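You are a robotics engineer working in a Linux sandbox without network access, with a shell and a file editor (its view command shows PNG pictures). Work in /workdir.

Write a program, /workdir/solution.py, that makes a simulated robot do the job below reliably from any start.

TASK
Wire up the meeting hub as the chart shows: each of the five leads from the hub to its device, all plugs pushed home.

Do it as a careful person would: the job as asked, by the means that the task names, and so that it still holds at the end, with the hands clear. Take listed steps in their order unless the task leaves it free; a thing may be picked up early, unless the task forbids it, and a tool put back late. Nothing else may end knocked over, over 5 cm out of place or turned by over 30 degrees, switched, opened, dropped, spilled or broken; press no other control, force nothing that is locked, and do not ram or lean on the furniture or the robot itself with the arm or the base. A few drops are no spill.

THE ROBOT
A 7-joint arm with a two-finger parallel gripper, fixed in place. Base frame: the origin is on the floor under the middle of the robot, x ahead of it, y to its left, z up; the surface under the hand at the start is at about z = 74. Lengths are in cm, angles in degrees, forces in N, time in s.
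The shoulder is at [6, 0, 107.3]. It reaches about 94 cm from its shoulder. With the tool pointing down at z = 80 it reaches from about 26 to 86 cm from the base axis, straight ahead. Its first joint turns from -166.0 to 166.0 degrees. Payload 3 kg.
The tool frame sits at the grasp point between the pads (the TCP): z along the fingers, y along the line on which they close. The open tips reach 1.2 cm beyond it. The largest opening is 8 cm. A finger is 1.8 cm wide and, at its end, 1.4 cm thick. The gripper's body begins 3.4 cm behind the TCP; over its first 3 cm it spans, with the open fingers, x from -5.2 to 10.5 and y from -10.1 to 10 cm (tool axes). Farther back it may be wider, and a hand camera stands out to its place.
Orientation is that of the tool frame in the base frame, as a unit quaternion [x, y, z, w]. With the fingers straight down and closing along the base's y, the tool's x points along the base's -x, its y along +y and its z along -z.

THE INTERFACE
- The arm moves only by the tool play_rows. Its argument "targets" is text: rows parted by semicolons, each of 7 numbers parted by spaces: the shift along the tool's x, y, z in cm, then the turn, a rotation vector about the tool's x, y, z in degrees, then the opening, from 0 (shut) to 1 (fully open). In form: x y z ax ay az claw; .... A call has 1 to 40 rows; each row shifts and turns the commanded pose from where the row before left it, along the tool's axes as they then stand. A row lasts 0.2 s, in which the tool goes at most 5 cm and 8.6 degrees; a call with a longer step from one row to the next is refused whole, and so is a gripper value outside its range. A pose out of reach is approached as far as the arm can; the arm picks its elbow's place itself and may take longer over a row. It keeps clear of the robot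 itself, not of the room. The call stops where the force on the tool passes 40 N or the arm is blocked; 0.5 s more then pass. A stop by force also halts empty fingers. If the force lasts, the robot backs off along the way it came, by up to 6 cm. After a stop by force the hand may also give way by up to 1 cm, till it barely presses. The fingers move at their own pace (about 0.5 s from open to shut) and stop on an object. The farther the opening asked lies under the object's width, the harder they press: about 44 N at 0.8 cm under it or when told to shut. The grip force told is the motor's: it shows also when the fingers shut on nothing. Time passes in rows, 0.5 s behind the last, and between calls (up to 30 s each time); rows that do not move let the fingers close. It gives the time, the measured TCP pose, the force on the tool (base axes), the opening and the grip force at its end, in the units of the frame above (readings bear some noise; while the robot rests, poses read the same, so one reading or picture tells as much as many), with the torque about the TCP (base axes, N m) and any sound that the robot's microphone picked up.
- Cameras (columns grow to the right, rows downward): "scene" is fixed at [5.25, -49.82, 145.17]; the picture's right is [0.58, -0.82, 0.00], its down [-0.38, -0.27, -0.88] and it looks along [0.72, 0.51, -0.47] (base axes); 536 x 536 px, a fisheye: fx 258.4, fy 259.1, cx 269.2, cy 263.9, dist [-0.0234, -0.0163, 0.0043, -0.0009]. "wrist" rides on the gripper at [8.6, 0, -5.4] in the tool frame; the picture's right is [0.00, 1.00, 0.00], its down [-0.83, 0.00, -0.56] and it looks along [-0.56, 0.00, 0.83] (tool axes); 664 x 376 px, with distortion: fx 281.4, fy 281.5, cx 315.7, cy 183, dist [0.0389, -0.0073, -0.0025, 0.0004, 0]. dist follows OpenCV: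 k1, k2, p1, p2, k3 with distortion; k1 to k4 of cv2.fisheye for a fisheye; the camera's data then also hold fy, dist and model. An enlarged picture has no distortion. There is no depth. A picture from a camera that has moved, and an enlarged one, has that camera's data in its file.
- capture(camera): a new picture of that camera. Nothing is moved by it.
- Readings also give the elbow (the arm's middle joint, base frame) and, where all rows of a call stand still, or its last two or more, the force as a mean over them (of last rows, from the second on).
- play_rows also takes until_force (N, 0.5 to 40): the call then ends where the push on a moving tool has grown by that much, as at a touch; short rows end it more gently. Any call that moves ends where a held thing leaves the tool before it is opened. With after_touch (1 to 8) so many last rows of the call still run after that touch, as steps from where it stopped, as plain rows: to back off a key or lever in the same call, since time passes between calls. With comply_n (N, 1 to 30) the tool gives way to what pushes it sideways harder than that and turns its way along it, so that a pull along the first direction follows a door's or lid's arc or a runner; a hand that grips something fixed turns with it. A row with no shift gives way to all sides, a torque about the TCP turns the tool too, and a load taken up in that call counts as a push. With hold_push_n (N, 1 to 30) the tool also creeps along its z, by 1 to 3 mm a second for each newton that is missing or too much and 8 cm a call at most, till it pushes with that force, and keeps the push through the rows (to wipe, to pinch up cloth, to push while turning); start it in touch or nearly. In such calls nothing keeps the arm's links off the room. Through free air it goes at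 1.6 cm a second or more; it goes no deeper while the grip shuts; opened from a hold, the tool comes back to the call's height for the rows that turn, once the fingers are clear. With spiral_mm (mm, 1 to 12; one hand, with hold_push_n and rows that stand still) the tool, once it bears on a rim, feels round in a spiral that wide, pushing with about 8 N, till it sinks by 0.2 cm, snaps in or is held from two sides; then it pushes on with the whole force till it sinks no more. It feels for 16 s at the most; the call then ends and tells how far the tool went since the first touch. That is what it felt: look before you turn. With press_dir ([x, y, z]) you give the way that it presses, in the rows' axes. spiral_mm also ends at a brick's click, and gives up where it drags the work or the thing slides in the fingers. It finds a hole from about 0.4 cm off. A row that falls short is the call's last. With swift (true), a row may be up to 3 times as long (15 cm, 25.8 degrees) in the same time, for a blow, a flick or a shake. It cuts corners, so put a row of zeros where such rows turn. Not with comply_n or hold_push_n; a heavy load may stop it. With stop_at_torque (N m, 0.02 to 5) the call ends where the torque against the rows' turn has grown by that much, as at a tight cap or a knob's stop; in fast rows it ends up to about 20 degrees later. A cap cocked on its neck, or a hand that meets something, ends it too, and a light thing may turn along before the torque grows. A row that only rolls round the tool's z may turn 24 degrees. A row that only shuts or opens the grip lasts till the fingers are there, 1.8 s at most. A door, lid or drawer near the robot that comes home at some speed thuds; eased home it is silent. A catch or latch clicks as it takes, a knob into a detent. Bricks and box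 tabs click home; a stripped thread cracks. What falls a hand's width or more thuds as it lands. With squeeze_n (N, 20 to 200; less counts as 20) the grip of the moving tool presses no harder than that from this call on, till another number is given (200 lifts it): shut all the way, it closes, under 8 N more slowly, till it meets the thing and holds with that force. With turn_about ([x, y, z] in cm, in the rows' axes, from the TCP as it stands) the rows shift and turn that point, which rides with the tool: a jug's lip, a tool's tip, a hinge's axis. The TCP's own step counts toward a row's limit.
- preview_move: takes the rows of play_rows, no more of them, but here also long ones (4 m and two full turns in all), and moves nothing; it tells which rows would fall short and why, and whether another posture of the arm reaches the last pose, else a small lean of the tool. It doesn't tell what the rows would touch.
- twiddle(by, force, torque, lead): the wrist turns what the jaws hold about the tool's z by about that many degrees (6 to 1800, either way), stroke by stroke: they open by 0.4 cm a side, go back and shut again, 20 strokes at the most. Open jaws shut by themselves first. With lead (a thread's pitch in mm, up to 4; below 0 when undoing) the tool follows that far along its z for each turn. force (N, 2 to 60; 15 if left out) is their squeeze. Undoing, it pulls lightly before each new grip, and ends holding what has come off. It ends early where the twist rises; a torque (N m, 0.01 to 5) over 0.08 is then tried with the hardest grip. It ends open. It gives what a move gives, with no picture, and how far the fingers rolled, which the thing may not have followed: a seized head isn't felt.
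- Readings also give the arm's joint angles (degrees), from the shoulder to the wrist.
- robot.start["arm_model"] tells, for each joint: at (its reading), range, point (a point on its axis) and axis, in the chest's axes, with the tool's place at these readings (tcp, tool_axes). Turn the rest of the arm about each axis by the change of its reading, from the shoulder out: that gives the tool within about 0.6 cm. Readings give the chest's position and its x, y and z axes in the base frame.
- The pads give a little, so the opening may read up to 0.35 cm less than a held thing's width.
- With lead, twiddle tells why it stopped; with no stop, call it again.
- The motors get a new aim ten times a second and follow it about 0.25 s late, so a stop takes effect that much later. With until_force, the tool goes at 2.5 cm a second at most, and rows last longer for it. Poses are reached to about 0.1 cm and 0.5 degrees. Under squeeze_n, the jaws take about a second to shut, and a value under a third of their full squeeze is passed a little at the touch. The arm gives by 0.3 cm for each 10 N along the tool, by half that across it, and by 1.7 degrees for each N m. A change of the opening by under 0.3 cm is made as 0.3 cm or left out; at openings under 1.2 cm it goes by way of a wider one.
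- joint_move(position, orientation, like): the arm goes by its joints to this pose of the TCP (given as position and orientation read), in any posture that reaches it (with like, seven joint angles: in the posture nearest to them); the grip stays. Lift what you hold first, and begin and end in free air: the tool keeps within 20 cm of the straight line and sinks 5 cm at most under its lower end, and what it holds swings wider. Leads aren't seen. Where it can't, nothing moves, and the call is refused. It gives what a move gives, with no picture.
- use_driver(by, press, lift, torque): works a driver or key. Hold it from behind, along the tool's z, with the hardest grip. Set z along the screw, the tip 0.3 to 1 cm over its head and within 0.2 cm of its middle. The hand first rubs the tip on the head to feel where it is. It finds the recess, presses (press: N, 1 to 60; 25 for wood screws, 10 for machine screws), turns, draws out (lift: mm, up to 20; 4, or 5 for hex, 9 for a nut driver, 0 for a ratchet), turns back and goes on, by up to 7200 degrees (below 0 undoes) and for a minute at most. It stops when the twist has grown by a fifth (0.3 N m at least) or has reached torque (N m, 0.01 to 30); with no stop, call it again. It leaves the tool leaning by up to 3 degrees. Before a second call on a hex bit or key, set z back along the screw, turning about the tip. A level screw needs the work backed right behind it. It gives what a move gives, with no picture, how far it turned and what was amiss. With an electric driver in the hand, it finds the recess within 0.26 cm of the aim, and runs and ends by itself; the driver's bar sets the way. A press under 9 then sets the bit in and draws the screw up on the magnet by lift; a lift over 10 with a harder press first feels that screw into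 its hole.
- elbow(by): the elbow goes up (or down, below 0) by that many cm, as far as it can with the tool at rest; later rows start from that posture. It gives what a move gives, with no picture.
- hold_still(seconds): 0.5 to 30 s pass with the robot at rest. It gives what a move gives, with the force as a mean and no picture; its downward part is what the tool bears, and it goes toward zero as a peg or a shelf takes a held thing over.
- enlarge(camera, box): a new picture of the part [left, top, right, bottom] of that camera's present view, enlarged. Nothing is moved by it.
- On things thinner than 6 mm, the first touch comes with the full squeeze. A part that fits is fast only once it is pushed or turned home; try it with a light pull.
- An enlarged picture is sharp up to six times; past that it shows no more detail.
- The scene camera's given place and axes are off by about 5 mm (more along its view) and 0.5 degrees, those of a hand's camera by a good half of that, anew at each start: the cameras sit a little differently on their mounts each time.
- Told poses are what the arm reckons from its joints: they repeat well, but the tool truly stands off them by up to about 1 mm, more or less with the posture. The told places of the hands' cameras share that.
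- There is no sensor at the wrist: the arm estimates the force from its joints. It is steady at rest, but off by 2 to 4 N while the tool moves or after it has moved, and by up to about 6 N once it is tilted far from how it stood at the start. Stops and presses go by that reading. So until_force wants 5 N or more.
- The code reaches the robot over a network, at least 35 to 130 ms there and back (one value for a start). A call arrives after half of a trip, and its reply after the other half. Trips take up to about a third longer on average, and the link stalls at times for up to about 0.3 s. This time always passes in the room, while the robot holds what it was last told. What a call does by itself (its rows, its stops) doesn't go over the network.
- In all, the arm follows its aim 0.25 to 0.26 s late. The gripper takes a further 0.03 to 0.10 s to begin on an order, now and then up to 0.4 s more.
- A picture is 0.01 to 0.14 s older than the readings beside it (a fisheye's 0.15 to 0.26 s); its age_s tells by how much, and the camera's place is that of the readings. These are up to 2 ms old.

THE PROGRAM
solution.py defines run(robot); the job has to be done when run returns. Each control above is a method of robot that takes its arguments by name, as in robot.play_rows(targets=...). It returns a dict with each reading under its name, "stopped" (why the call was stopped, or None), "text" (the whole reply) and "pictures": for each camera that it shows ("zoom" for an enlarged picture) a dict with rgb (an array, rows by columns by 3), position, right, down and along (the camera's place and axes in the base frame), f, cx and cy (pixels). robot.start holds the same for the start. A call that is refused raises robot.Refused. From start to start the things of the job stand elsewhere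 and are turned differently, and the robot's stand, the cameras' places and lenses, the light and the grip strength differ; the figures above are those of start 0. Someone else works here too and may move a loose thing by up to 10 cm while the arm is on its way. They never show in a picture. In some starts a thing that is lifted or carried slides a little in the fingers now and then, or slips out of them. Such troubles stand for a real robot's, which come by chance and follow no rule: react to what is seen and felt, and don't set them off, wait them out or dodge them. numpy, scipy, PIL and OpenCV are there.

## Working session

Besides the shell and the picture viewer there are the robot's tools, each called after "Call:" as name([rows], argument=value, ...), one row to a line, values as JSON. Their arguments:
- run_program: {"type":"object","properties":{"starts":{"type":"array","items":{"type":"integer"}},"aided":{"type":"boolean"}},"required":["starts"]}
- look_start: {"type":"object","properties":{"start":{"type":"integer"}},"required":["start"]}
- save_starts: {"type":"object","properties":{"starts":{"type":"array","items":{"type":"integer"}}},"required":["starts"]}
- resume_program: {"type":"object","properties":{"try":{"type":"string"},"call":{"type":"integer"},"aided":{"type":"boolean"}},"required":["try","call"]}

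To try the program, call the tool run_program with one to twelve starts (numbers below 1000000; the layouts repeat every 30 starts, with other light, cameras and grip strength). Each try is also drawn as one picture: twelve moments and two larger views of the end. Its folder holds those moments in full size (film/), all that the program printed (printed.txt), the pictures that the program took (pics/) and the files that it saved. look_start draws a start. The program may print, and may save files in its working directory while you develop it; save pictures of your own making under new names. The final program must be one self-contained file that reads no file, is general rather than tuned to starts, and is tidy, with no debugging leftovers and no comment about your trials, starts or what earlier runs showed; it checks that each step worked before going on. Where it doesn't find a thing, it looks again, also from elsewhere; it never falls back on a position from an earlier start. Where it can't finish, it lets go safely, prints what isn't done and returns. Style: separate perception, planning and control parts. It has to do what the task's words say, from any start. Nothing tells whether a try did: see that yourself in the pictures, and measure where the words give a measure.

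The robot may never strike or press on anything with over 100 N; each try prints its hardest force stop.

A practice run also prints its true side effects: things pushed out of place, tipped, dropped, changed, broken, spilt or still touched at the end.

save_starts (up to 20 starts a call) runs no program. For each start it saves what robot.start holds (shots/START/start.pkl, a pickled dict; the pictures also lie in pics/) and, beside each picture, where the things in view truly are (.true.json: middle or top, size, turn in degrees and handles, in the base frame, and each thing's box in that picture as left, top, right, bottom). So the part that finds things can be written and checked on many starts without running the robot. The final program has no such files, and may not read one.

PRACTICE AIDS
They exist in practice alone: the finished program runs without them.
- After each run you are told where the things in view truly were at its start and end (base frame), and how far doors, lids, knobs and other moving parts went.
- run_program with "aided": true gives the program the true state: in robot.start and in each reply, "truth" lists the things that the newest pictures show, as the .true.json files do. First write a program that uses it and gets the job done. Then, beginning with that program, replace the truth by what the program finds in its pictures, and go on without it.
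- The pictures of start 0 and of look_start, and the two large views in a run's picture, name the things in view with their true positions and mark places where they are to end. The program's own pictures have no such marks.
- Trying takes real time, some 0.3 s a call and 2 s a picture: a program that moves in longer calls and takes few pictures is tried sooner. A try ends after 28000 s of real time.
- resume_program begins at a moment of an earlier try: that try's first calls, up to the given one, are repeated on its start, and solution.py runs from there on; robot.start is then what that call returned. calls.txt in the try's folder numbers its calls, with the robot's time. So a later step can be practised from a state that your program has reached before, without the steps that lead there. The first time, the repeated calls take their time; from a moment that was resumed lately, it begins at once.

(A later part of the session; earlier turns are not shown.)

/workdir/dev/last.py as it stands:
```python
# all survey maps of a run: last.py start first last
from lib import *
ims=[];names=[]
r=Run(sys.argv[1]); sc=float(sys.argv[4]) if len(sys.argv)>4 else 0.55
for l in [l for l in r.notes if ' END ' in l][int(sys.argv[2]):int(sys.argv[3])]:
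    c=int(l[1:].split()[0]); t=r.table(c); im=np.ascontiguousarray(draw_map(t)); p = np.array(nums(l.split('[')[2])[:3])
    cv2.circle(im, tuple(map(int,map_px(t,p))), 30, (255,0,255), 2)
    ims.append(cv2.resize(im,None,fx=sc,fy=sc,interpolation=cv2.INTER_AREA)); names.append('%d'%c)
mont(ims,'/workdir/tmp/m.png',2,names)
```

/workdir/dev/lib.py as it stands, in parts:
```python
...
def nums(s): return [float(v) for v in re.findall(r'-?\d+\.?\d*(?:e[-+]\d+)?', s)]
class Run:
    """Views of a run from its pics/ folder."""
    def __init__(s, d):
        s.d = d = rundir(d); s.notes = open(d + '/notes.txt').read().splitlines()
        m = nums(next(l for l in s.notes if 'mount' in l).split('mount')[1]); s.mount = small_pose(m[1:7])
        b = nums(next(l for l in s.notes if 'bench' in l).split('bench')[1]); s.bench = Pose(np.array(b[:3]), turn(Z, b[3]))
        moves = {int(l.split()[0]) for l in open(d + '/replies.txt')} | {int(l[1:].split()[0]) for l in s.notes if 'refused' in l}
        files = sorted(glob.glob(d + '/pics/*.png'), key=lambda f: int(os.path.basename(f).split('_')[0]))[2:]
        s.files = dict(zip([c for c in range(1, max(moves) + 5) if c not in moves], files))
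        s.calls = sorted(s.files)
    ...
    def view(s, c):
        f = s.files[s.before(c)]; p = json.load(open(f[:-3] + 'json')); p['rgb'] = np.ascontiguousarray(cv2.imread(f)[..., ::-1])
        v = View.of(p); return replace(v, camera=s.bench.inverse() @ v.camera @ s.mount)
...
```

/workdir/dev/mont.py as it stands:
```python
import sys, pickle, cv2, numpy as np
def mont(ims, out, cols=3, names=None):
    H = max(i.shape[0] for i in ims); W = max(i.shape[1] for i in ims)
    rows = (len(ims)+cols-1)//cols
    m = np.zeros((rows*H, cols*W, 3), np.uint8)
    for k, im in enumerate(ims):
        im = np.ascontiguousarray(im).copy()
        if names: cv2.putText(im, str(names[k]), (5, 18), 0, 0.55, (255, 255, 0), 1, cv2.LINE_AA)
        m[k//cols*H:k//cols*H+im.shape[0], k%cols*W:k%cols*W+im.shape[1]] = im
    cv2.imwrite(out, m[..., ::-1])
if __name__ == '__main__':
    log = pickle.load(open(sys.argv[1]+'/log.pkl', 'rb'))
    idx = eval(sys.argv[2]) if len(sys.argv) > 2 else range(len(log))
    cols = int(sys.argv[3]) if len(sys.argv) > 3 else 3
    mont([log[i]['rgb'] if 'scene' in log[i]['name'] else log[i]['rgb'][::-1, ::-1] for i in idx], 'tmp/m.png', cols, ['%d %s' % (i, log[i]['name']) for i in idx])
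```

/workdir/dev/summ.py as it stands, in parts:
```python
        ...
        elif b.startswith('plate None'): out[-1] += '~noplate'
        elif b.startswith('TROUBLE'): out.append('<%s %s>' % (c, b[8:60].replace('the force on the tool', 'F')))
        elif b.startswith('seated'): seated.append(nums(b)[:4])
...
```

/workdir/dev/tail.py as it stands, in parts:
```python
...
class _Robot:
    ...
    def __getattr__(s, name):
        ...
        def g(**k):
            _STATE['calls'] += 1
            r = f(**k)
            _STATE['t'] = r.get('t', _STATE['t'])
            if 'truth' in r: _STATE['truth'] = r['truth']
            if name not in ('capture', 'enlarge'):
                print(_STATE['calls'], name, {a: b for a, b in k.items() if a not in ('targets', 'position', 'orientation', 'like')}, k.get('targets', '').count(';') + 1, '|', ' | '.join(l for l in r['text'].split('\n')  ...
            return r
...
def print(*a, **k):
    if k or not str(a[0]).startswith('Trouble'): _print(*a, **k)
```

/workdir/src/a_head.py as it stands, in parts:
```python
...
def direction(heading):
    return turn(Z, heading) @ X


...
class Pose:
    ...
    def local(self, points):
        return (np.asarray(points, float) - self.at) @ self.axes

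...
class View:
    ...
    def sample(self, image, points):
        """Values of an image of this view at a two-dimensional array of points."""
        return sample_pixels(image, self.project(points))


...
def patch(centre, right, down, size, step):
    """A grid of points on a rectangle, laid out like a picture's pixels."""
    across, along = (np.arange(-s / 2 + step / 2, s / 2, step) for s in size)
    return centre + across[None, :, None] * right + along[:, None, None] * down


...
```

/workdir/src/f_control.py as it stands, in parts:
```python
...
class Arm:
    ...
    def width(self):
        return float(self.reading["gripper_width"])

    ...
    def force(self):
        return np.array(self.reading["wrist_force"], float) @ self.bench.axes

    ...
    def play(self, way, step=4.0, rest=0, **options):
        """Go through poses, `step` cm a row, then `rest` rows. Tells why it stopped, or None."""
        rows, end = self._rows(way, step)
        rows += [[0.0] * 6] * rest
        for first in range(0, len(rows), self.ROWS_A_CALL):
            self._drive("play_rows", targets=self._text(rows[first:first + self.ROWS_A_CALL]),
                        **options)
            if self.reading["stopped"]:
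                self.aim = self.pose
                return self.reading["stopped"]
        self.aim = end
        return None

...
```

View /workdir/tmp/m.png

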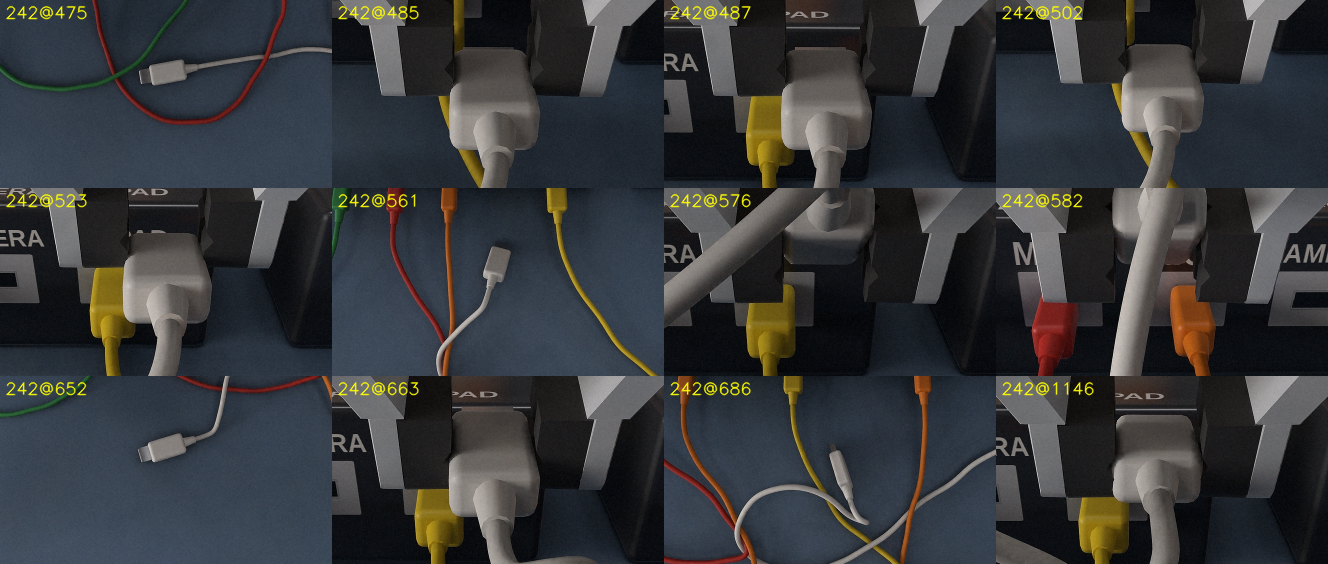

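```bash
cd /workdir/dev && cat > z1.py <<'EOF'
from lib import *
ims=[];names=[]
for part in sys.argv[1].split():
    s,cs=part.split(':'); r=Run(s)
    for c in map(int,cs.split(',')):
        l=next(l for l in r.notes if l.startswith('[%d '%c) and ' END ' in l); n=nums(l.split('[')[2]); p=np.array(n[:3]); h=0 if 'None' in l else n[3]
        v=r.view(c); im=v.sample(v.rgb,patch(p,-direction(h+90),-direction(h),(6,8),0.033)); ims.append(np.uint8(np.clip(im*1.6,0,255))); names.append('%s@%d'%(s,c))
mont(ims,'/workdir/tmp/m.png',7,names)
EOF
timeout 100 python z1.py "242:163,475,561,652,686,750,949,1039,1134,58,206,909,1066,1093"
```

```text
(no output)
```

View /workdir/tmp/m.png

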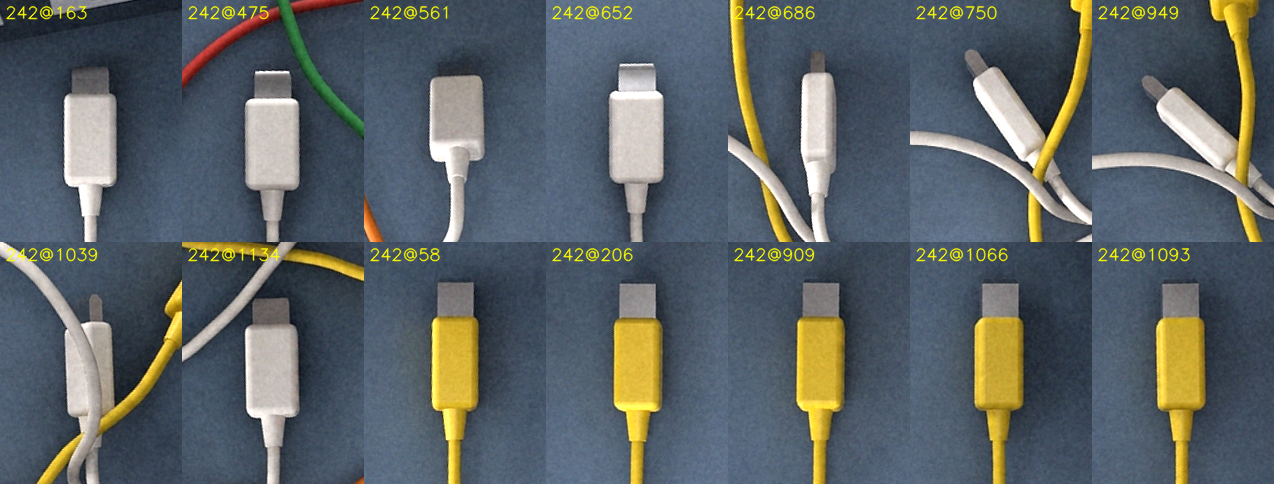

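```bash
cd /workdir/dev && cat > rep.py <<'EOF'
# replies in the bench frame: rep.py start first last
from lib import *
r=Run(sys.argv[1])
for l in open(r.d+'/replies.txt'):
    c=int(l.split()[0])
    if int(sys.argv[2])<=c<=int(sys.argv[3]):
        f=l.split(' | '); g=lambda k:next((p.split(': ',1)[1] for p in f if p.startswith(k)),'')
        print(f[0].replace('play_rows','P').replace("'until_force': ",''), r.bench.local(nums(g('position'))).round(1), g('wrist_force'), g('gripper_width'), ' '.join(p[:75].replace('the force on the tool','F') for p in f if p.startswith(('stopped','out of','heard'))).strip())
EOF
python rep.py 242 584 599; grep -o "stops so far: [0-9]*, the hardest at [0-9]* N" -n ../runs/018_start242/replies.txt | awk -F: '!s[$3]++' ; grep "passed its limit" ../runs/018_start242/replies.txt | cut -c1-40; timeout 300 python last.py 242 16 30 0.5
```

```text
584 P {8} 2 [-6.5  4.5  7. ] [1.7, 1.5, 0.5] 1.7 
585 joint_move {} 1 [-9.1  4.5  7.7] [2.2, 0.8, -1.9] 1.7 
586 P {8} 3 [-13.   -1.4   7.8] [0.7, 0.8, -4.1] 1.7 
587 joint_move {} 1 [-13.   -1.5   7. ] [0.5, -0.3, -1.9] 1.7 
588 P {7} 23 [-12.9  -1.5   1.4] [1.7, 1.0, 3.7] 1.7 
589 P {} 3 [-12.9  -1.4   1.4] [1.6, 1.3, 3.5] 2.59 
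590 P {} 3 [-12.9  -1.5   1.4] [1.0, 0.7, 3.4] 3.48 
591 P {8} 9 [-13.   -1.5  27.9] [1.0, 1.7, -4.8] 3.51 
592 P {} 3 [-13.   -1.5  27.8] [0.9, 1.3, -4.2] 7.99 
593 joint_move {} 1 [-15.5 -18.6  24.5] [3.8, 2.7, -2.4] 7.99 
594 joint_move {} 1 [-16.3 -30.   21.5] [-0.9, -7.3, -3.7] 7.99 heard: thud stopped: F passed its limit at 52 N (the readings are f
595 P {} 3 [-15.9 -29.2  21.6] [2.4, 0.3, -2.5] 7.99 
596 P {8} 4 [-16.  -29.2  28.1] [2.3, -1.9, -3.2] 7.99 
597 P {} 3 [-16.  -29.2  28.1] [2.3, -2.0, -3.2] 7.99 
598 joint_move {} 1 [-18.  -35.8  21.5] [0.4, 1.0, -0.3] 7.99 
251:stops so far: 1, the hardest at 40 N
252:stops so far: 2, the hardest at 40 N
446:stops so far: 3, the hardest at 52 N
343 play_rows {'until_force': 6} 10 | t:
344 play_rows {'squeeze_n': 200} 3 | t: 
594 joint_move {} 1 | t: 953.4 | positio
```

View /workdir/tmp/m.png

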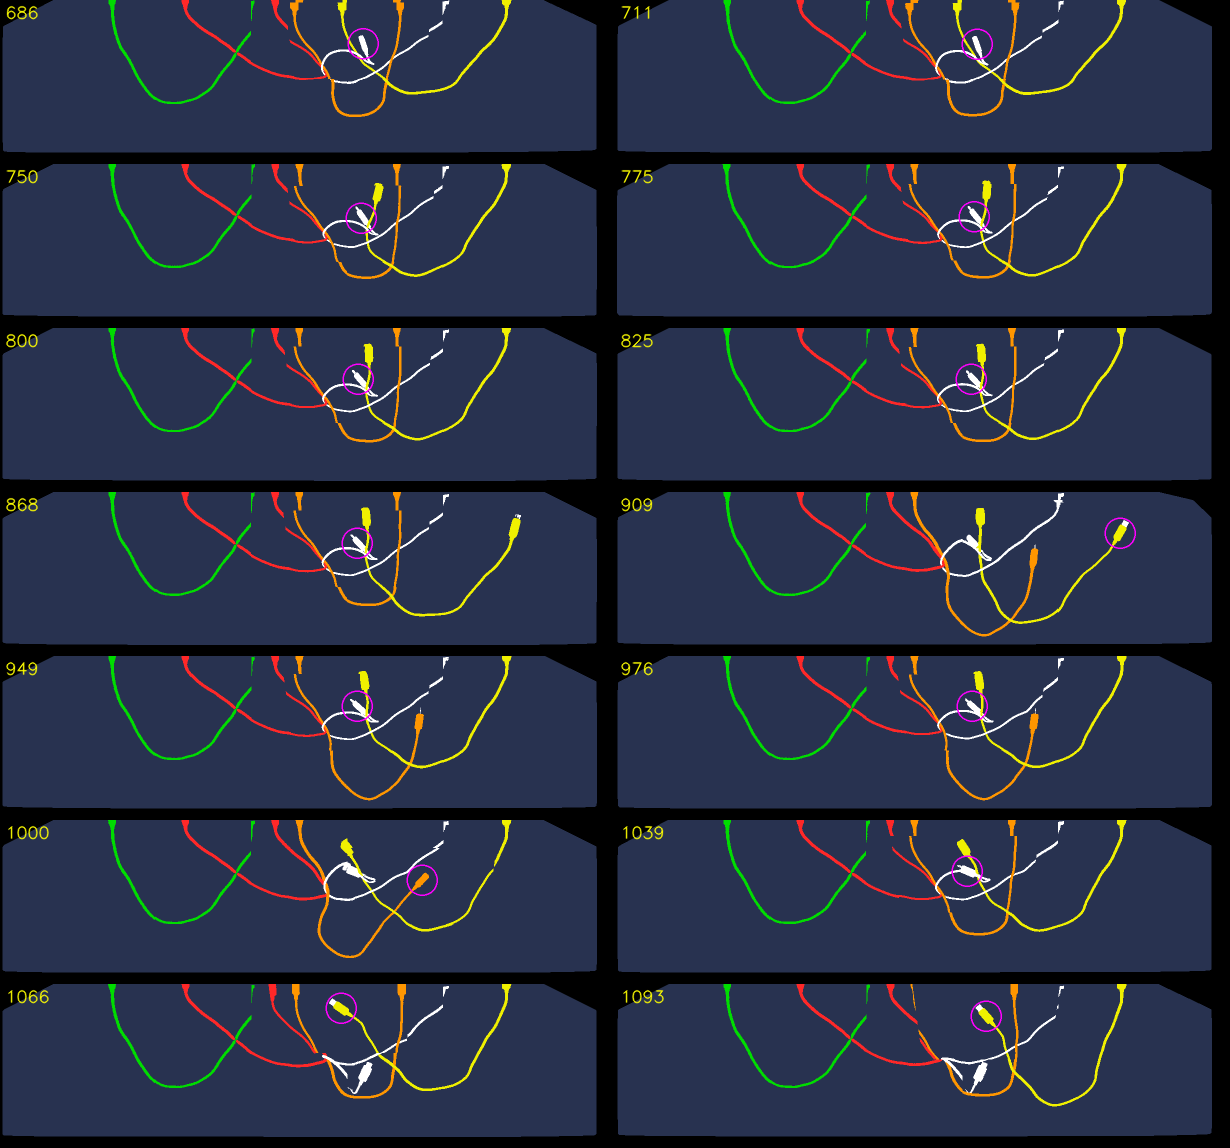

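```bash
cd /workdir/dev && python rep.py 242 339 347; python rep.py 257 326 336; grep -h "spiral" -B3 ../runs/018*/notes.txt | grep -v fit | cut -c1-220; sed -n 1,80p ../src/b_sockets.py | grep -n "def \|\"\"\"" ; sed -n '/^def find_plates/,/^def row_axes/p' ../src/b_sockets.py
```

```text
339 joint_move {} 1 [-19.   -0.4  16.3] [3.7, -1.0, 0.2] 7.99 
340 joint_move {} 1 [-20.2  -0.1   7.1] [2.7, -0.5, 1.1] 7.99 
341 P {} 3 [-20.1  -0.1   7.1] [2.9, -0.1, 0.4] 2.7 
342 P {7} 12 [-20.1  -0.    1.8] [2.5, 0.9, 0.9] 2.7 
343 P {6} 10 [-20.2  -0.    1.4] [2.7, 0.2, -1.9] 2.7 stopped in row 6: F passed its limit at 40 N (the readi
344 P {'squeeze_n': 200} 3 [-20.2  -0.    1.5] [1.0, 0.0, -2.7] 1.81 stopped in row 1: F passed its limit at 40 N (the readi
345 P {} 3 [-20.2  -0.    1.4] [0.6, -0.3, -2.6] 2.7 
346 P {8} 9 [-20.2   0.   27.9] [1.9, -1.8, -1.4] 2.7 
347 P {} 3 [-20.2   0.   27.9] [2.0, -1.8, -1.4] 7.99 
326 P {} 3 [-2.7 40.6  4. ] [-8.2, -18.6, 0.7] 1.1 
327 P {} 3 [-2.7 40.6  4. ] [-10.8, -24.5, 1.1] 1.1 heard: snap
328 P {} 2 [-2.6 40.6  4. ] [-3.0, -7.8, -1.7] 1.1 
329 P {} 3 [-2.6 40.6  4. ] [0.6, -2.0, -1.4] 2.0 
330 P {8} 3 [-2.7 40.6  5.1] [-0.1, -0.8, -2.2] 2.0 stopped in row 2: F changed by as much as was asked; th
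331 P {} 2 [-2.7 40.6  5.5] [1.0, -2.2, -3.3] 2.0 
332 P {8} 1 [-3.3 37.9  5.6] [0.6, -1.0, -2.6] 2.0 
333 P {8} 3 [-3.7 37.9  7.9] [1.3, -0.4, -2.8] 2.0 
334 P {} 3 [-3.7 37.9  7.9] [1.3, -0.3, -2.9] 7.96 
335 joint_move {} 1 [-18.   41.6  22.1] [-0.8, 0.6, -1.9] 7.96 
[333 488s] held [0.11 0.04 0.09] [-0.2 -0.   0.2] 1.57
[336 495s] in [-0.94  0.04  0.04] [-0.1 -0.3  2.2] [] [1.2, 32.7, -0.4, 126.8, 2.1, 5.6, -1.2]
[337 502s] spiral [-0.12  0.01  0.08] [ 0.6  1.3 -0.4] ['stopped in row 2: it sank and bears again, or is held from two sides; the commanded pose is now the measured one']
--
[286 415s] held [-0.12  0.07  0.29] [ 0.4 -0.9  0.1] 1.62
[289 422s] in [-0.79  0.02 -0.  ] [ 1.3 -1.8 -2. ] [] [51.2, 41.2, -2.0, 109.8, 0.3, 15.0, 4.6]
[290 429s] spiral [-0.44  0.1   0.05] [ 1.7 -1.3 -2.5] ['stopped in row 2: it sank and bears again, or is held from two sides; the commanded pose is now the measured one']
--
[278 409s] held [0.06 0.04 0.09] [-0.1 -2.5 -0.3] 1.43
[281 416s] in [-1.19 -0.01 -0.09] [-2.2 -1.1 -2.3] [] [52.8, 30.5, -2.1, 131.7, -0.9, 5.5, 7.0]
[282 420s] spiral [-0.35  0.15 -0.08] [-3.6 -0.9 -2.2] ['stopped in row 2: it sank and bears again, or is held from two sides; the commanded pose is now the measured one']
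--
[529 821s] held [ 0.05  0.01 -0.06] [ 0.3 -0.7  1. ] 1.1
[532 829s] in [-1.06 -0.02 -0.01] [-0.8 -1.   2.4] [] [74.2, 42.7, -32.4, 125.1, 4.0, -0.6, 48.8]
[533 838s] spiral [ 0.14 -0.01  0.04] [-1.8 -1.7  1.6] ['stopped in row 2: it sank and bears again, or is held from two sides; the commanded pose is now the measured one']
6:def ordered_corners(quad):
7:    """Corners of a level quadrilateral in a hand picture, which stands on its head:
8:    top left, top right, bottom right and bottom left as a person facing it would name them."""
14:def holed_quadrilaterals(mask, least_area):
15:    """Corners of the four-sided blobs of a mask that have holes in them."""
30:def find_plates(view, table_z):
31:    """Rough poses of the socket plates in a view; a pose's x points into the socket."""
48:def line_up(plates):
49:    """The plates that stand in one row, from left to right, merged and turned with the row. If
50:    there are too many, those seen most often."""
70:def row_axes(places, rough_heading):
71:    """Level axes whose y runs along the line through the places."""
77:def edge_offsets(image, pixels, normals, reach):
78:    """How far along each normal the image falls most steeply, and how steeply."""
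def find_plates(view, table_z):
    """Rough poses of the socket plates in a view; a pose's x points into the socket."""
    grey, plates = cv2.GaussianBlur(view.grey, (0, 0), 0.7), []
    middle = table_z + SOCKET_HEIGHT
    for level in (35, 45, 58, 75, 95, 120, 150, 185):
        for quad in holed_quadrilaterals(grey > level, 80):
            top = view.hit(quad[:2], Z * (middle + PLATE[1] / 2), Z)
            foot = view.hit(quad[:1:-1], Z * (middle - PLATE[1] / 2), Z)
            left, right = (top + foot) / 2
            centre, across = (left + right) / 2, left - right
            if (abs(np.linalg.norm(across) - PLATE[0]) < 0.5
                    and np.linalg.norm((top - foot).mean(axis=0)[:2]) < 0.9
                    and view.camera.local(centre)[2] > 0
                    and all(np.linalg.norm(centre - p.at) > 1.5 for p in plates)):
                plates.append(Pose(centre, turn(Z, heading_of(across) - 90)))
    return plates


def line_up(plates):
    """The plates that stand in one row, from left to right, merged and turned with the row. If
    there are too many, those seen most often."""
    places, best = np.array([p.at for p in plates]).reshape(-1, 3), []
    headings = np.array([p.heading for p in plates])
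    for first in places:
        for second in places[np.linalg.norm(places - first, axis=1) > 8]:
            heading = heading_of(second - first) - 90
            members = np.flatnonzero((np.abs((places - first) @ direction(heading)) < 1.2)
                                     & (np.abs(wrapped(headings - heading)) < 25))
            if len(members) > len(best):
                best, rough = members, heading
    if len(best) == 0:
        return []
    axes = row_axes(places[best], rough)
    places = places[best][np.argsort(-places[best] @ axes[:, 1])]
    gaps = np.flatnonzero(np.linalg.norm(np.diff(places, axis=0), axis=1) > 2.5)
    groups = np.split(places, gaps + 1)
    surest = np.argsort([-len(group) for group in groups])[:2 * len(LEADS)]
    return [Pose(np.median(groups[i], axis=0), axes) for i in sorted(surest)]


def row_axes(places, rough_heading):
```

```bash
cd /workdir && cat build.sh && wc -l src/*.py dev/*.py && cat src/a_head.py src/b_sockets.py
```

```text
#!/bin/sh
cd /workdir && cat src/*.py dev/tail.py > solution.py && echo "$1" >> solution.py && python -m py_compile solution.py && rm -rf __pycache__
   192 src/a_head.py
   188 src/b_sockets.py
    80 src/c_chart.py
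   291 src/d_leads.py
   493 src/e_plan.py
   157 src/f_control.py
   479 src/g_job.py
    47 dev/ba0.py
    49 dev/base.py
    21 dev/c1.py
    31 dev/c2.py
    21 dev/d1.py
     7 dev/d2.py
    29 dev/e1.py
    31 dev/e2.py
    57 dev/e3.py
    11 dev/e4.py
    58 dev/e5.py
    10 dev/ed.py
   120 dev/edit1.py
   515 dev/edit2.py
   435 dev/edit3.py
    58 dev/edit4.py
    19 dev/edit5.py
    16 dev/edit6.py
    10 dev/ends.py
     7 dev/first.py
    23 dev/geo.py
    18 dev/held.py
    36 dev/k1.py
    11 dev/k2.py
    31 dev/k3.py
    15 dev/k4.py
     8 dev/k5.py
     6 dev/k6.py
    12 dev/k7.py
     9 dev/last.py
    73 dev/lib.py
    21 dev/m1.py
    10 dev/m2.py
    15 dev/mont.py
     3 dev/pics.py
     8 dev/pm.py
     8 dev/rep.py
     7 dev/show.py
    24 dev/summ.py
    12 dev/t1.py
    16 dev/t10.py
     3 dev/t11.py
    18 dev/t12.py
    12 dev/t13.py
    17 dev/t2.py
    40 dev/t3.py
    28 dev/t4.py
    26 dev/t5.py
    11 dev/t6.py
    17 dev/t7.py
    18 dev/t8.py
    19 dev/t9.py
    40 dev/tail.py
     8 dev/z1.py
  4055 total
"""Wire up the meeting hub as its chart shows.

Lengths are in cm, angles in degrees, forces in N. Once the row of sockets has been found, all
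poses are in the bench frame: x into the sockets (0 on their faces), y to the left, z up from
the table top.

Parts: geometry, perception, planning, control, and the job that ties them together.
"""
from collections import Counter
from contextlib import suppress
from dataclasses import dataclass, field, replace
from functools import partial
from itertools import combinations, product

import cv2
import numpy as np
from scipy import ndimage
from scipy.optimize import least_squares, linear_sum_assignment, minimize
from scipy.spatial import ConvexHull, KDTree
from scipy.spatial.transform import Rotation


@dataclass(frozen=True)
class PlugKind:
    width: float
    height: float
    tip: float          # length of the metal tip
    hole: tuple         # width and height of the socket's hole


JACK = PlugKind(1.2, 1.2, 1.4, (0.47, 0.47))
USB = PlugKind(1.7, 1.0, 0.9, (1.32, 0.57))
NETWORK = PlugKind(1.5, 1.3, 1.3, (1.29, 0.90))
LEADS = {"red": JACK, "orange": JACK, "green": JACK, "white": USB, "yellow": NETWORK}
COLOURS = list(LEADS)

BODY_LENGTH = 3.0       # a plug's moulded body
CORD_WIDTH = 0.45
PLATE = (2.8, 2.0)      # the light plate round a socket
SOCKET_HEIGHT = 3.2     # above the table
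TABLE_Z = 74.0          # in the base frame, roughly

X, Y, Z = np.eye(3)


class Trouble(Exception):
    """A step did not work."""


class Caught(Trouble):
    """A force stopped the hand."""


# ======================================================================================
# Geometry
# ======================================================================================

def turn(axis, degrees):
    return Rotation.from_rotvec(np.radians(degrees) * np.asarray(axis, float)).as_matrix()


def direction(heading):
    return turn(Z, heading) @ X


def heading_of(vector):
    return float(np.degrees(np.arctan2(vector[1], vector[0])))


def wrapped(degrees):
    return (degrees + 180.0) % 360.0 - 180.0


def squared(axes):
    """The rotation matrix nearest to three axes that are told with few digits."""
    return Rotation.from_matrix(np.transpose(axes)).as_matrix()


def hand_axes(heading, lean):
    """Tool axes with the fingers down, tipped forward by `lean`, the camera behind them."""
    return turn(Z, heading) @ turn(Y, -lean) @ np.diag([-1.0, 1.0, -1.0])


@dataclass(frozen=True)
class Pose:
    at: np.ndarray = field(default_factory=lambda: np.zeros(3))
    axes: np.ndarray = field(default_factory=lambda: np.eye(3))

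    def __matmul__(self, other):
        return Pose(self.place(other.at), self.axes @ other.axes)

    def inverse(self):
        return Pose(-self.axes.T @ self.at, self.axes.T)

    def place(self, points):
        """Points given in this pose's own axes, in its parent frame."""
        return np.asarray(points, float) @ self.axes.T + self.at

    def local(self, points):
        return (np.asarray(points, float) - self.at) @ self.axes

    def shifted(self, by):
        return Pose(self.at + np.asarray(by, float), self.axes)

    def toward(self, other, share):
        spin = Rotation.from_matrix(self.axes.T @ other.axes).as_rotvec()
        return Pose(self.at + share * (other.at - self.at),
                    self.axes @ Rotation.from_rotvec(share * spin).as_matrix())

    @property
    def heading(self):
        return heading_of(self.axes[:, 0])


def small_pose(numbers):
    """A pose from three shifts and a rotation vector in degrees."""
    return Pose(np.array(numbers[:3], float),
                Rotation.from_rotvec(numbers[3:6], degrees=True).as_matrix())


@dataclass
class View:
    """A picture with its camera; the camera's axes are right, down and along."""
    rgb: np.ndarray
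    camera: Pose
    focal: np.ndarray
    centre: np.ndarray
    distortion: np.ndarray

    @staticmethod
    def of(picture):
        return View(np.asarray(picture["rgb"]),
                    Pose(np.array(picture["position"], float),
                         squared([picture["right"], picture["down"], picture["along"]])),
                    np.array([picture["f"], picture.get("fy", picture["f"])], float),
                    np.array([picture["cx"], picture["cy"]], float) - 0.5,
                    np.array(picture.get("dist", np.zeros(5)), float))

    @property
    def grey(self):
        return self.rgb.astype(np.float32).mean(axis=2)

    def project(self, points):
        """Pixels of points; those beside or behind the camera land far outside the picture."""
        q = self.camera.local(points)
        depth = np.maximum(q[..., 2], 1e-3)
        x, y = np.clip(q[..., 0] / depth, -1.8, 1.8), np.clip(q[..., 1] / depth, -1.8, 1.8)
        k1, k2, p1, p2, k3 = self.distortion
        r2 = x * x + y * y
        gain = 1 + r2 * (k1 + r2 * (k2 + r2 * k3))
        bent = np.stack([x * gain + 2 * p1 * x * y + p2 * (r2 + 2 * x * x),
                         y * gain + 2 * p2 * x * y + p1 * (r2 + 2 * y * y)], axis=-1)
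        return np.where(q[..., 2:] > 1e-3, bent * self.focal + self.centre, -1e4)

    def sees(self, points, margin=2):
        pixels, size = self.project(points), np.array(self.rgb.shape[1::-1])
        return np.all((pixels >= margin) & (pixels <= size - 1 - margin), axis=-1)

    def rays(self, pixels):
        matrix = np.array([[self.focal[0], 0, self.centre[0]], [0, self.focal[1], self.centre[1]],
                           [0, 0, 1]])
        flat = cv2.undistortPoints(np.asarray(pixels, float).reshape(-1, 1, 2), matrix,
                                   self.distortion).reshape(-1, 2)
        return np.column_stack([flat, np.ones(len(flat))]) @ self.camera.axes.T

    def hit(self, pixels, point, normal):
        """Where the pixels' rays meet a plane."""
        rays = self.rays(pixels)
        reach = (np.asarray(point) - self.camera.at) @ normal / (rays @ normal)
        return self.camera.at + rays * reach[:, None]

    def sample(self, image, points):
        """Values of an image of this view at a two-dimensional array of points."""
        return sample_pixels(image, self.project(points))


def sample_pixels(image, pixels):
    pixels = pixels.astype(np.float32)
    return cv2.remap(image, pixels[..., 0], pixels[..., 1], cv2.INTER_LINEAR,
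                     borderMode=cv2.BORDER_REPLICATE)


def patch(centre, right, down, size, step):
    """A grid of points on a rectangle, laid out like a picture's pixels."""
    across, along = (np.arange(-s / 2 + step / 2, s / 2, step) for s in size)
    return centre + across[None, :, None] * right + along[:, None, None] * down


def rectangle(centre, right, down, size):
    signs = np.array([[-1, -1], [1, -1], [1, 1], [-1, 1]]) * np.array(size) / 2
    return centre + signs[:, :1] * right + signs[:, 1:] * down


# ======================================================================================
# Perception: sockets, camera mount and chart
# ======================================================================================

def ordered_corners(quad):
    """Corners of a level quadrilateral in a hand picture, which stands on its head:
    top left, top right, bottom right and bottom left as a person facing it would name them."""
    quad = quad[np.argsort(np.arctan2(*(quad - quad.mean(axis=0)).T[::-1]))]
    sides = np.roll(quad, -1, axis=0) - quad
    return np.roll(quad, -int(np.argmin(sides[:, 0] / np.linalg.norm(sides, axis=1))), axis=0)


def holed_quadrilaterals(mask, least_area):
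    """Corners of the four-sided blobs of a mask that have holes in them."""
    contours, tree = cv2.findContours(mask.astype(np.uint8), cv2.RETR_CCOMP,
                                      cv2.CHAIN_APPROX_NONE)
    for contour, (_, _, child, parent) in zip(contours, tree[0] if contours else []):
        area = cv2.contourArea(contour)
        if parent >= 0 or child < 0 or area < least_area:
            continue
        hull = cv2.convexHull(contour)
        if len(hull) < 4:
            continue
        quad = cv2.approxPolyN(hull, 4).reshape(-1, 2).astype(np.float32)
        if len(quad) == 4 and area > 0.85 * cv2.contourArea(quad):
            yield ordered_corners(quad)


def find_plates(view, table_z):
    """Rough poses of the socket plates in a view; a pose's x points into the socket."""
    grey, plates = cv2.GaussianBlur(view.grey, (0, 0), 0.7), []
    middle = table_z + SOCKET_HEIGHT
    for level in (35, 45, 58, 75, 95, 120, 150, 185):
        for quad in holed_quadrilaterals(grey > level, 80):
            top = view.hit(quad[:2], Z * (middle + PLATE[1] / 2), Z)
            foot = view.hit(quad[:1:-1], Z * (middle - PLATE[1] / 2), Z)
            left, right = (top + foot) / 2
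            centre, across = (left + right) / 2, left - right
            if (abs(np.linalg.norm(across) - PLATE[0]) < 0.5
                    and np.linalg.norm((top - foot).mean(axis=0)[:2]) < 0.9
                    and view.camera.local(centre)[2] > 0
                    and all(np.linalg.norm(centre - p.at) > 1.5 for p in plates)):
                plates.append(Pose(centre, turn(Z, heading_of(across) - 90)))
    return plates


def line_up(plates):
    """The plates that stand in one row, from left to right, merged and turned with the row. If
    there are too many, those seen most often."""
    places, best = np.array([p.at for p in plates]).reshape(-1, 3), []
    headings = np.array([p.heading for p in plates])
    for first in places:
        for second in places[np.linalg.norm(places - first, axis=1) > 8]:
            heading = heading_of(second - first) - 90
            members = np.flatnonzero((np.abs((places - first) @ direction(heading)) < 1.2)
                                     & (np.abs(wrapped(headings - heading)) < 25))
            if len(members) > len(best):
                best, rough = members, heading
    if len(best) == 0:
        return []
    axes = row_axes(places[best], rough)
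    places = places[best][np.argsort(-places[best] @ axes[:, 1])]
    gaps = np.flatnonzero(np.linalg.norm(np.diff(places, axis=0), axis=1) > 2.5)
    groups = np.split(places, gaps + 1)
    surest = np.argsort([-len(group) for group in groups])[:2 * len(LEADS)]
    return [Pose(np.median(groups[i], axis=0), axes) for i in sorted(surest)]


def row_axes(places, rough_heading):
    """Level axes whose y runs along the line through the places."""
    local = places @ turn(Z, rough_heading)
    slope = np.polyfit(local[:, 1], local[:, 0], 1)[0]
    return turn(Z, rough_heading - np.degrees(np.arctan(slope)))


def edge_offsets(image, pixels, normals, reach):
    """How far along each normal the image falls most steeply, and how steeply."""
    steps = np.arange(-reach - 1, reach + 1.01, 0.5)
    profile = sample_pixels(image, pixels[:, None] + steps[None, :, None] * normals[:, None])
    fall = -ndimage.gaussian_filter1d(profile, 2.0, axis=1, order=1, mode="nearest")
    peak = np.argmax(fall[:, 2:-2], axis=1) + 2
    before, at, after = (fall[np.arange(len(peak)), peak + k] for k in (-1, 0, 1))
    shift = np.clip((before - after) / np.minimum(2 * (before - 2 * at + after), -1e-9), -1, 1)
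    return steps[peak] + 0.5 * shift, at


def fit_outline(view, image, outline, start, spread, reaches):
    """Move a model until its outline lies on the falling edges of an image.

    `outline(numbers)` gives a function that places the outline's points for any numbers, and
    the outward normals in the picture. `spread` tells how far the numbers may be from `start`,
    `reaches` how many pixels each round searches. Gives the numbers and the share of the
    outline that was found.
    """
    numbers = start = np.array(start, float)
    for reach in reaches:
        points, normals = outline(numbers)
        pixels = view.project(points(numbers))
        offsets, steepness = edge_offsets(image, pixels, normals, reach)
        good = view.sees(points(numbers)) & (steepness > 0.3 * np.percentile(steepness, 70))
        weights = np.minimum(steepness / (np.percentile(steepness, 70) + 1e-6), 1)[good]
        edges = pixels + offsets[:, None] * normals

        def misses(trial):
            return ((view.project(points(trial)) - edges) * normals).sum(axis=1)[good]

        def costs(trial):
            scale = max(0.7, reach / 6)
            robust = scale * np.sqrt(np.log1p((misses(trial) / scale) ** 2))
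            return np.r_[weights * robust * np.sign(misses(trial)), (trial - start) / spread]

        numbers = least_squares(costs, numbers, x_scale=spread, max_nfev=15).x
    return numbers, float((np.abs(misses(numbers)) < 1.5).sum() / len(good))


def outward_normals(tangents, pixels):
    normals = tangents[:, ::-1] * [1, -1] / np.linalg.norm(tangents, axis=1, keepdims=True)
    return normals * np.sign((normals * (pixels - pixels.mean(axis=0))).sum(axis=1))[:, None]


def light_rectangle(image, size, border):
    """The column and row at which an image best shows a light rectangle, `size` pixels large,
    with a darker border on all four sides; they are those of the border's top left corner."""
    columns, rows = size
    sides = np.zeros((4, rows + 2 * border, columns + 2 * border), np.float32)
    for turns, side in enumerate(sides):
        strip = np.rot90(side, turns)[:2 * border, border:-border]
        strip[:border], strip[border:] = -1 / strip.size, 1 / strip.size
    contrast = np.array([cv2.matchTemplate(image, side, cv2.TM_CCORR) for side in sides])
    return np.array(cv2.minMaxLoc(contrast.min(axis=0) + contrast.mean(axis=0))[3])


def measure_plate(view, guess, doubt, depth_doubt=None):
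    """The exact pose of the plate that stands within `doubt` of `guess`; None if not seen."""
    right, step, border = -guess.axes[:, 1], 0.05, 0.2
    if not view.sees(rectangle(guess.at, right, -Z, PLATE)).all():
        return None
    grey = view.sample(view.grey, patch(guess.at, right, -Z, np.add(PLATE, 2 * (doubt + border)),
                                        step))
    across, down = step * light_rectangle(np.sqrt(grey), [round(s / step) for s in PLATE],
                                          round(border / step)) - doubt
    guess = guess.shifted(across * right - down * Z)

    corners = rectangle(guess.at, right, -Z, PLATE)
    if not view.sees(corners).all():
        return None
    shares = np.linspace(0.1, 0.9, 12)[:, None]
    sides = list(zip(corners, np.roll(corners, -1, axis=0)))
    rim = np.vstack([a + shares * (b - a) for a, b in sides])
    tangents = np.vstack([np.tile(view.project(b) - view.project(a), (len(shares), 1))
                          for a, b in sides])
    normals = outward_normals(tangents, view.project(rim))
    reach = max(4.0, 0.15 * view.focal[0] / view.camera.local(guess.at)[2])
    shift, share = fit_outline(view, view.grey,
                               lambda _: (lambda s: rim + guess.axes @ s, normals), np.zeros(3),
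                               np.array([depth_doubt or doubt, doubt, doubt]), (reach, 3, 3))
    return guess.shifted(guess.axes @ shift) if share > 0.65 else None


def hole_kind(view, plate):
    """The kind of plug that fits a plate's hole."""
    step = 0.02
    grey = view.sample(view.grey, patch(plate.at, -plate.axes[:, 1], -Z, (2.2, 1.5), step))
    dark = grey < (np.percentile(grey, 1) + np.median(grey)) / 2
    size = np.array([dark.sum(axis=1).max(), dark.sum(axis=0).max()]) * step
    return min(LEADS.values(), key=lambda kind: np.linalg.norm(size - kind.hole))


def calibrate_mount(sightings, places):
    """How the hand camera truly sits, relative to its told pose.

    A sighting is (told camera pose, number of a plate, its middle as that camera saw it).
    Gives the correction and the typical miss in cm.
    """
    def misses(numbers):
        mount, plates = small_pose(numbers), numbers[6:].reshape(-1, 3)
        result = []
        for camera, index, seen in sightings:
            q = (camera @ mount).local(plates[index])
            result += list(q[:2] - seen[:2] * q[2] / seen[2])
        return np.array(result)

    spread = np.array([0.3, 0.3, 0.4, 0.4, 0.4, 0.4])
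    numbers = least_squares(lambda n: np.r_[misses(n) / 0.03, n[:6] / spread],
                            np.r_[np.zeros(6), np.ravel(places)], loss="soft_l1").x
    return small_pose(numbers), float(np.median(np.abs(misses(numbers))))
```

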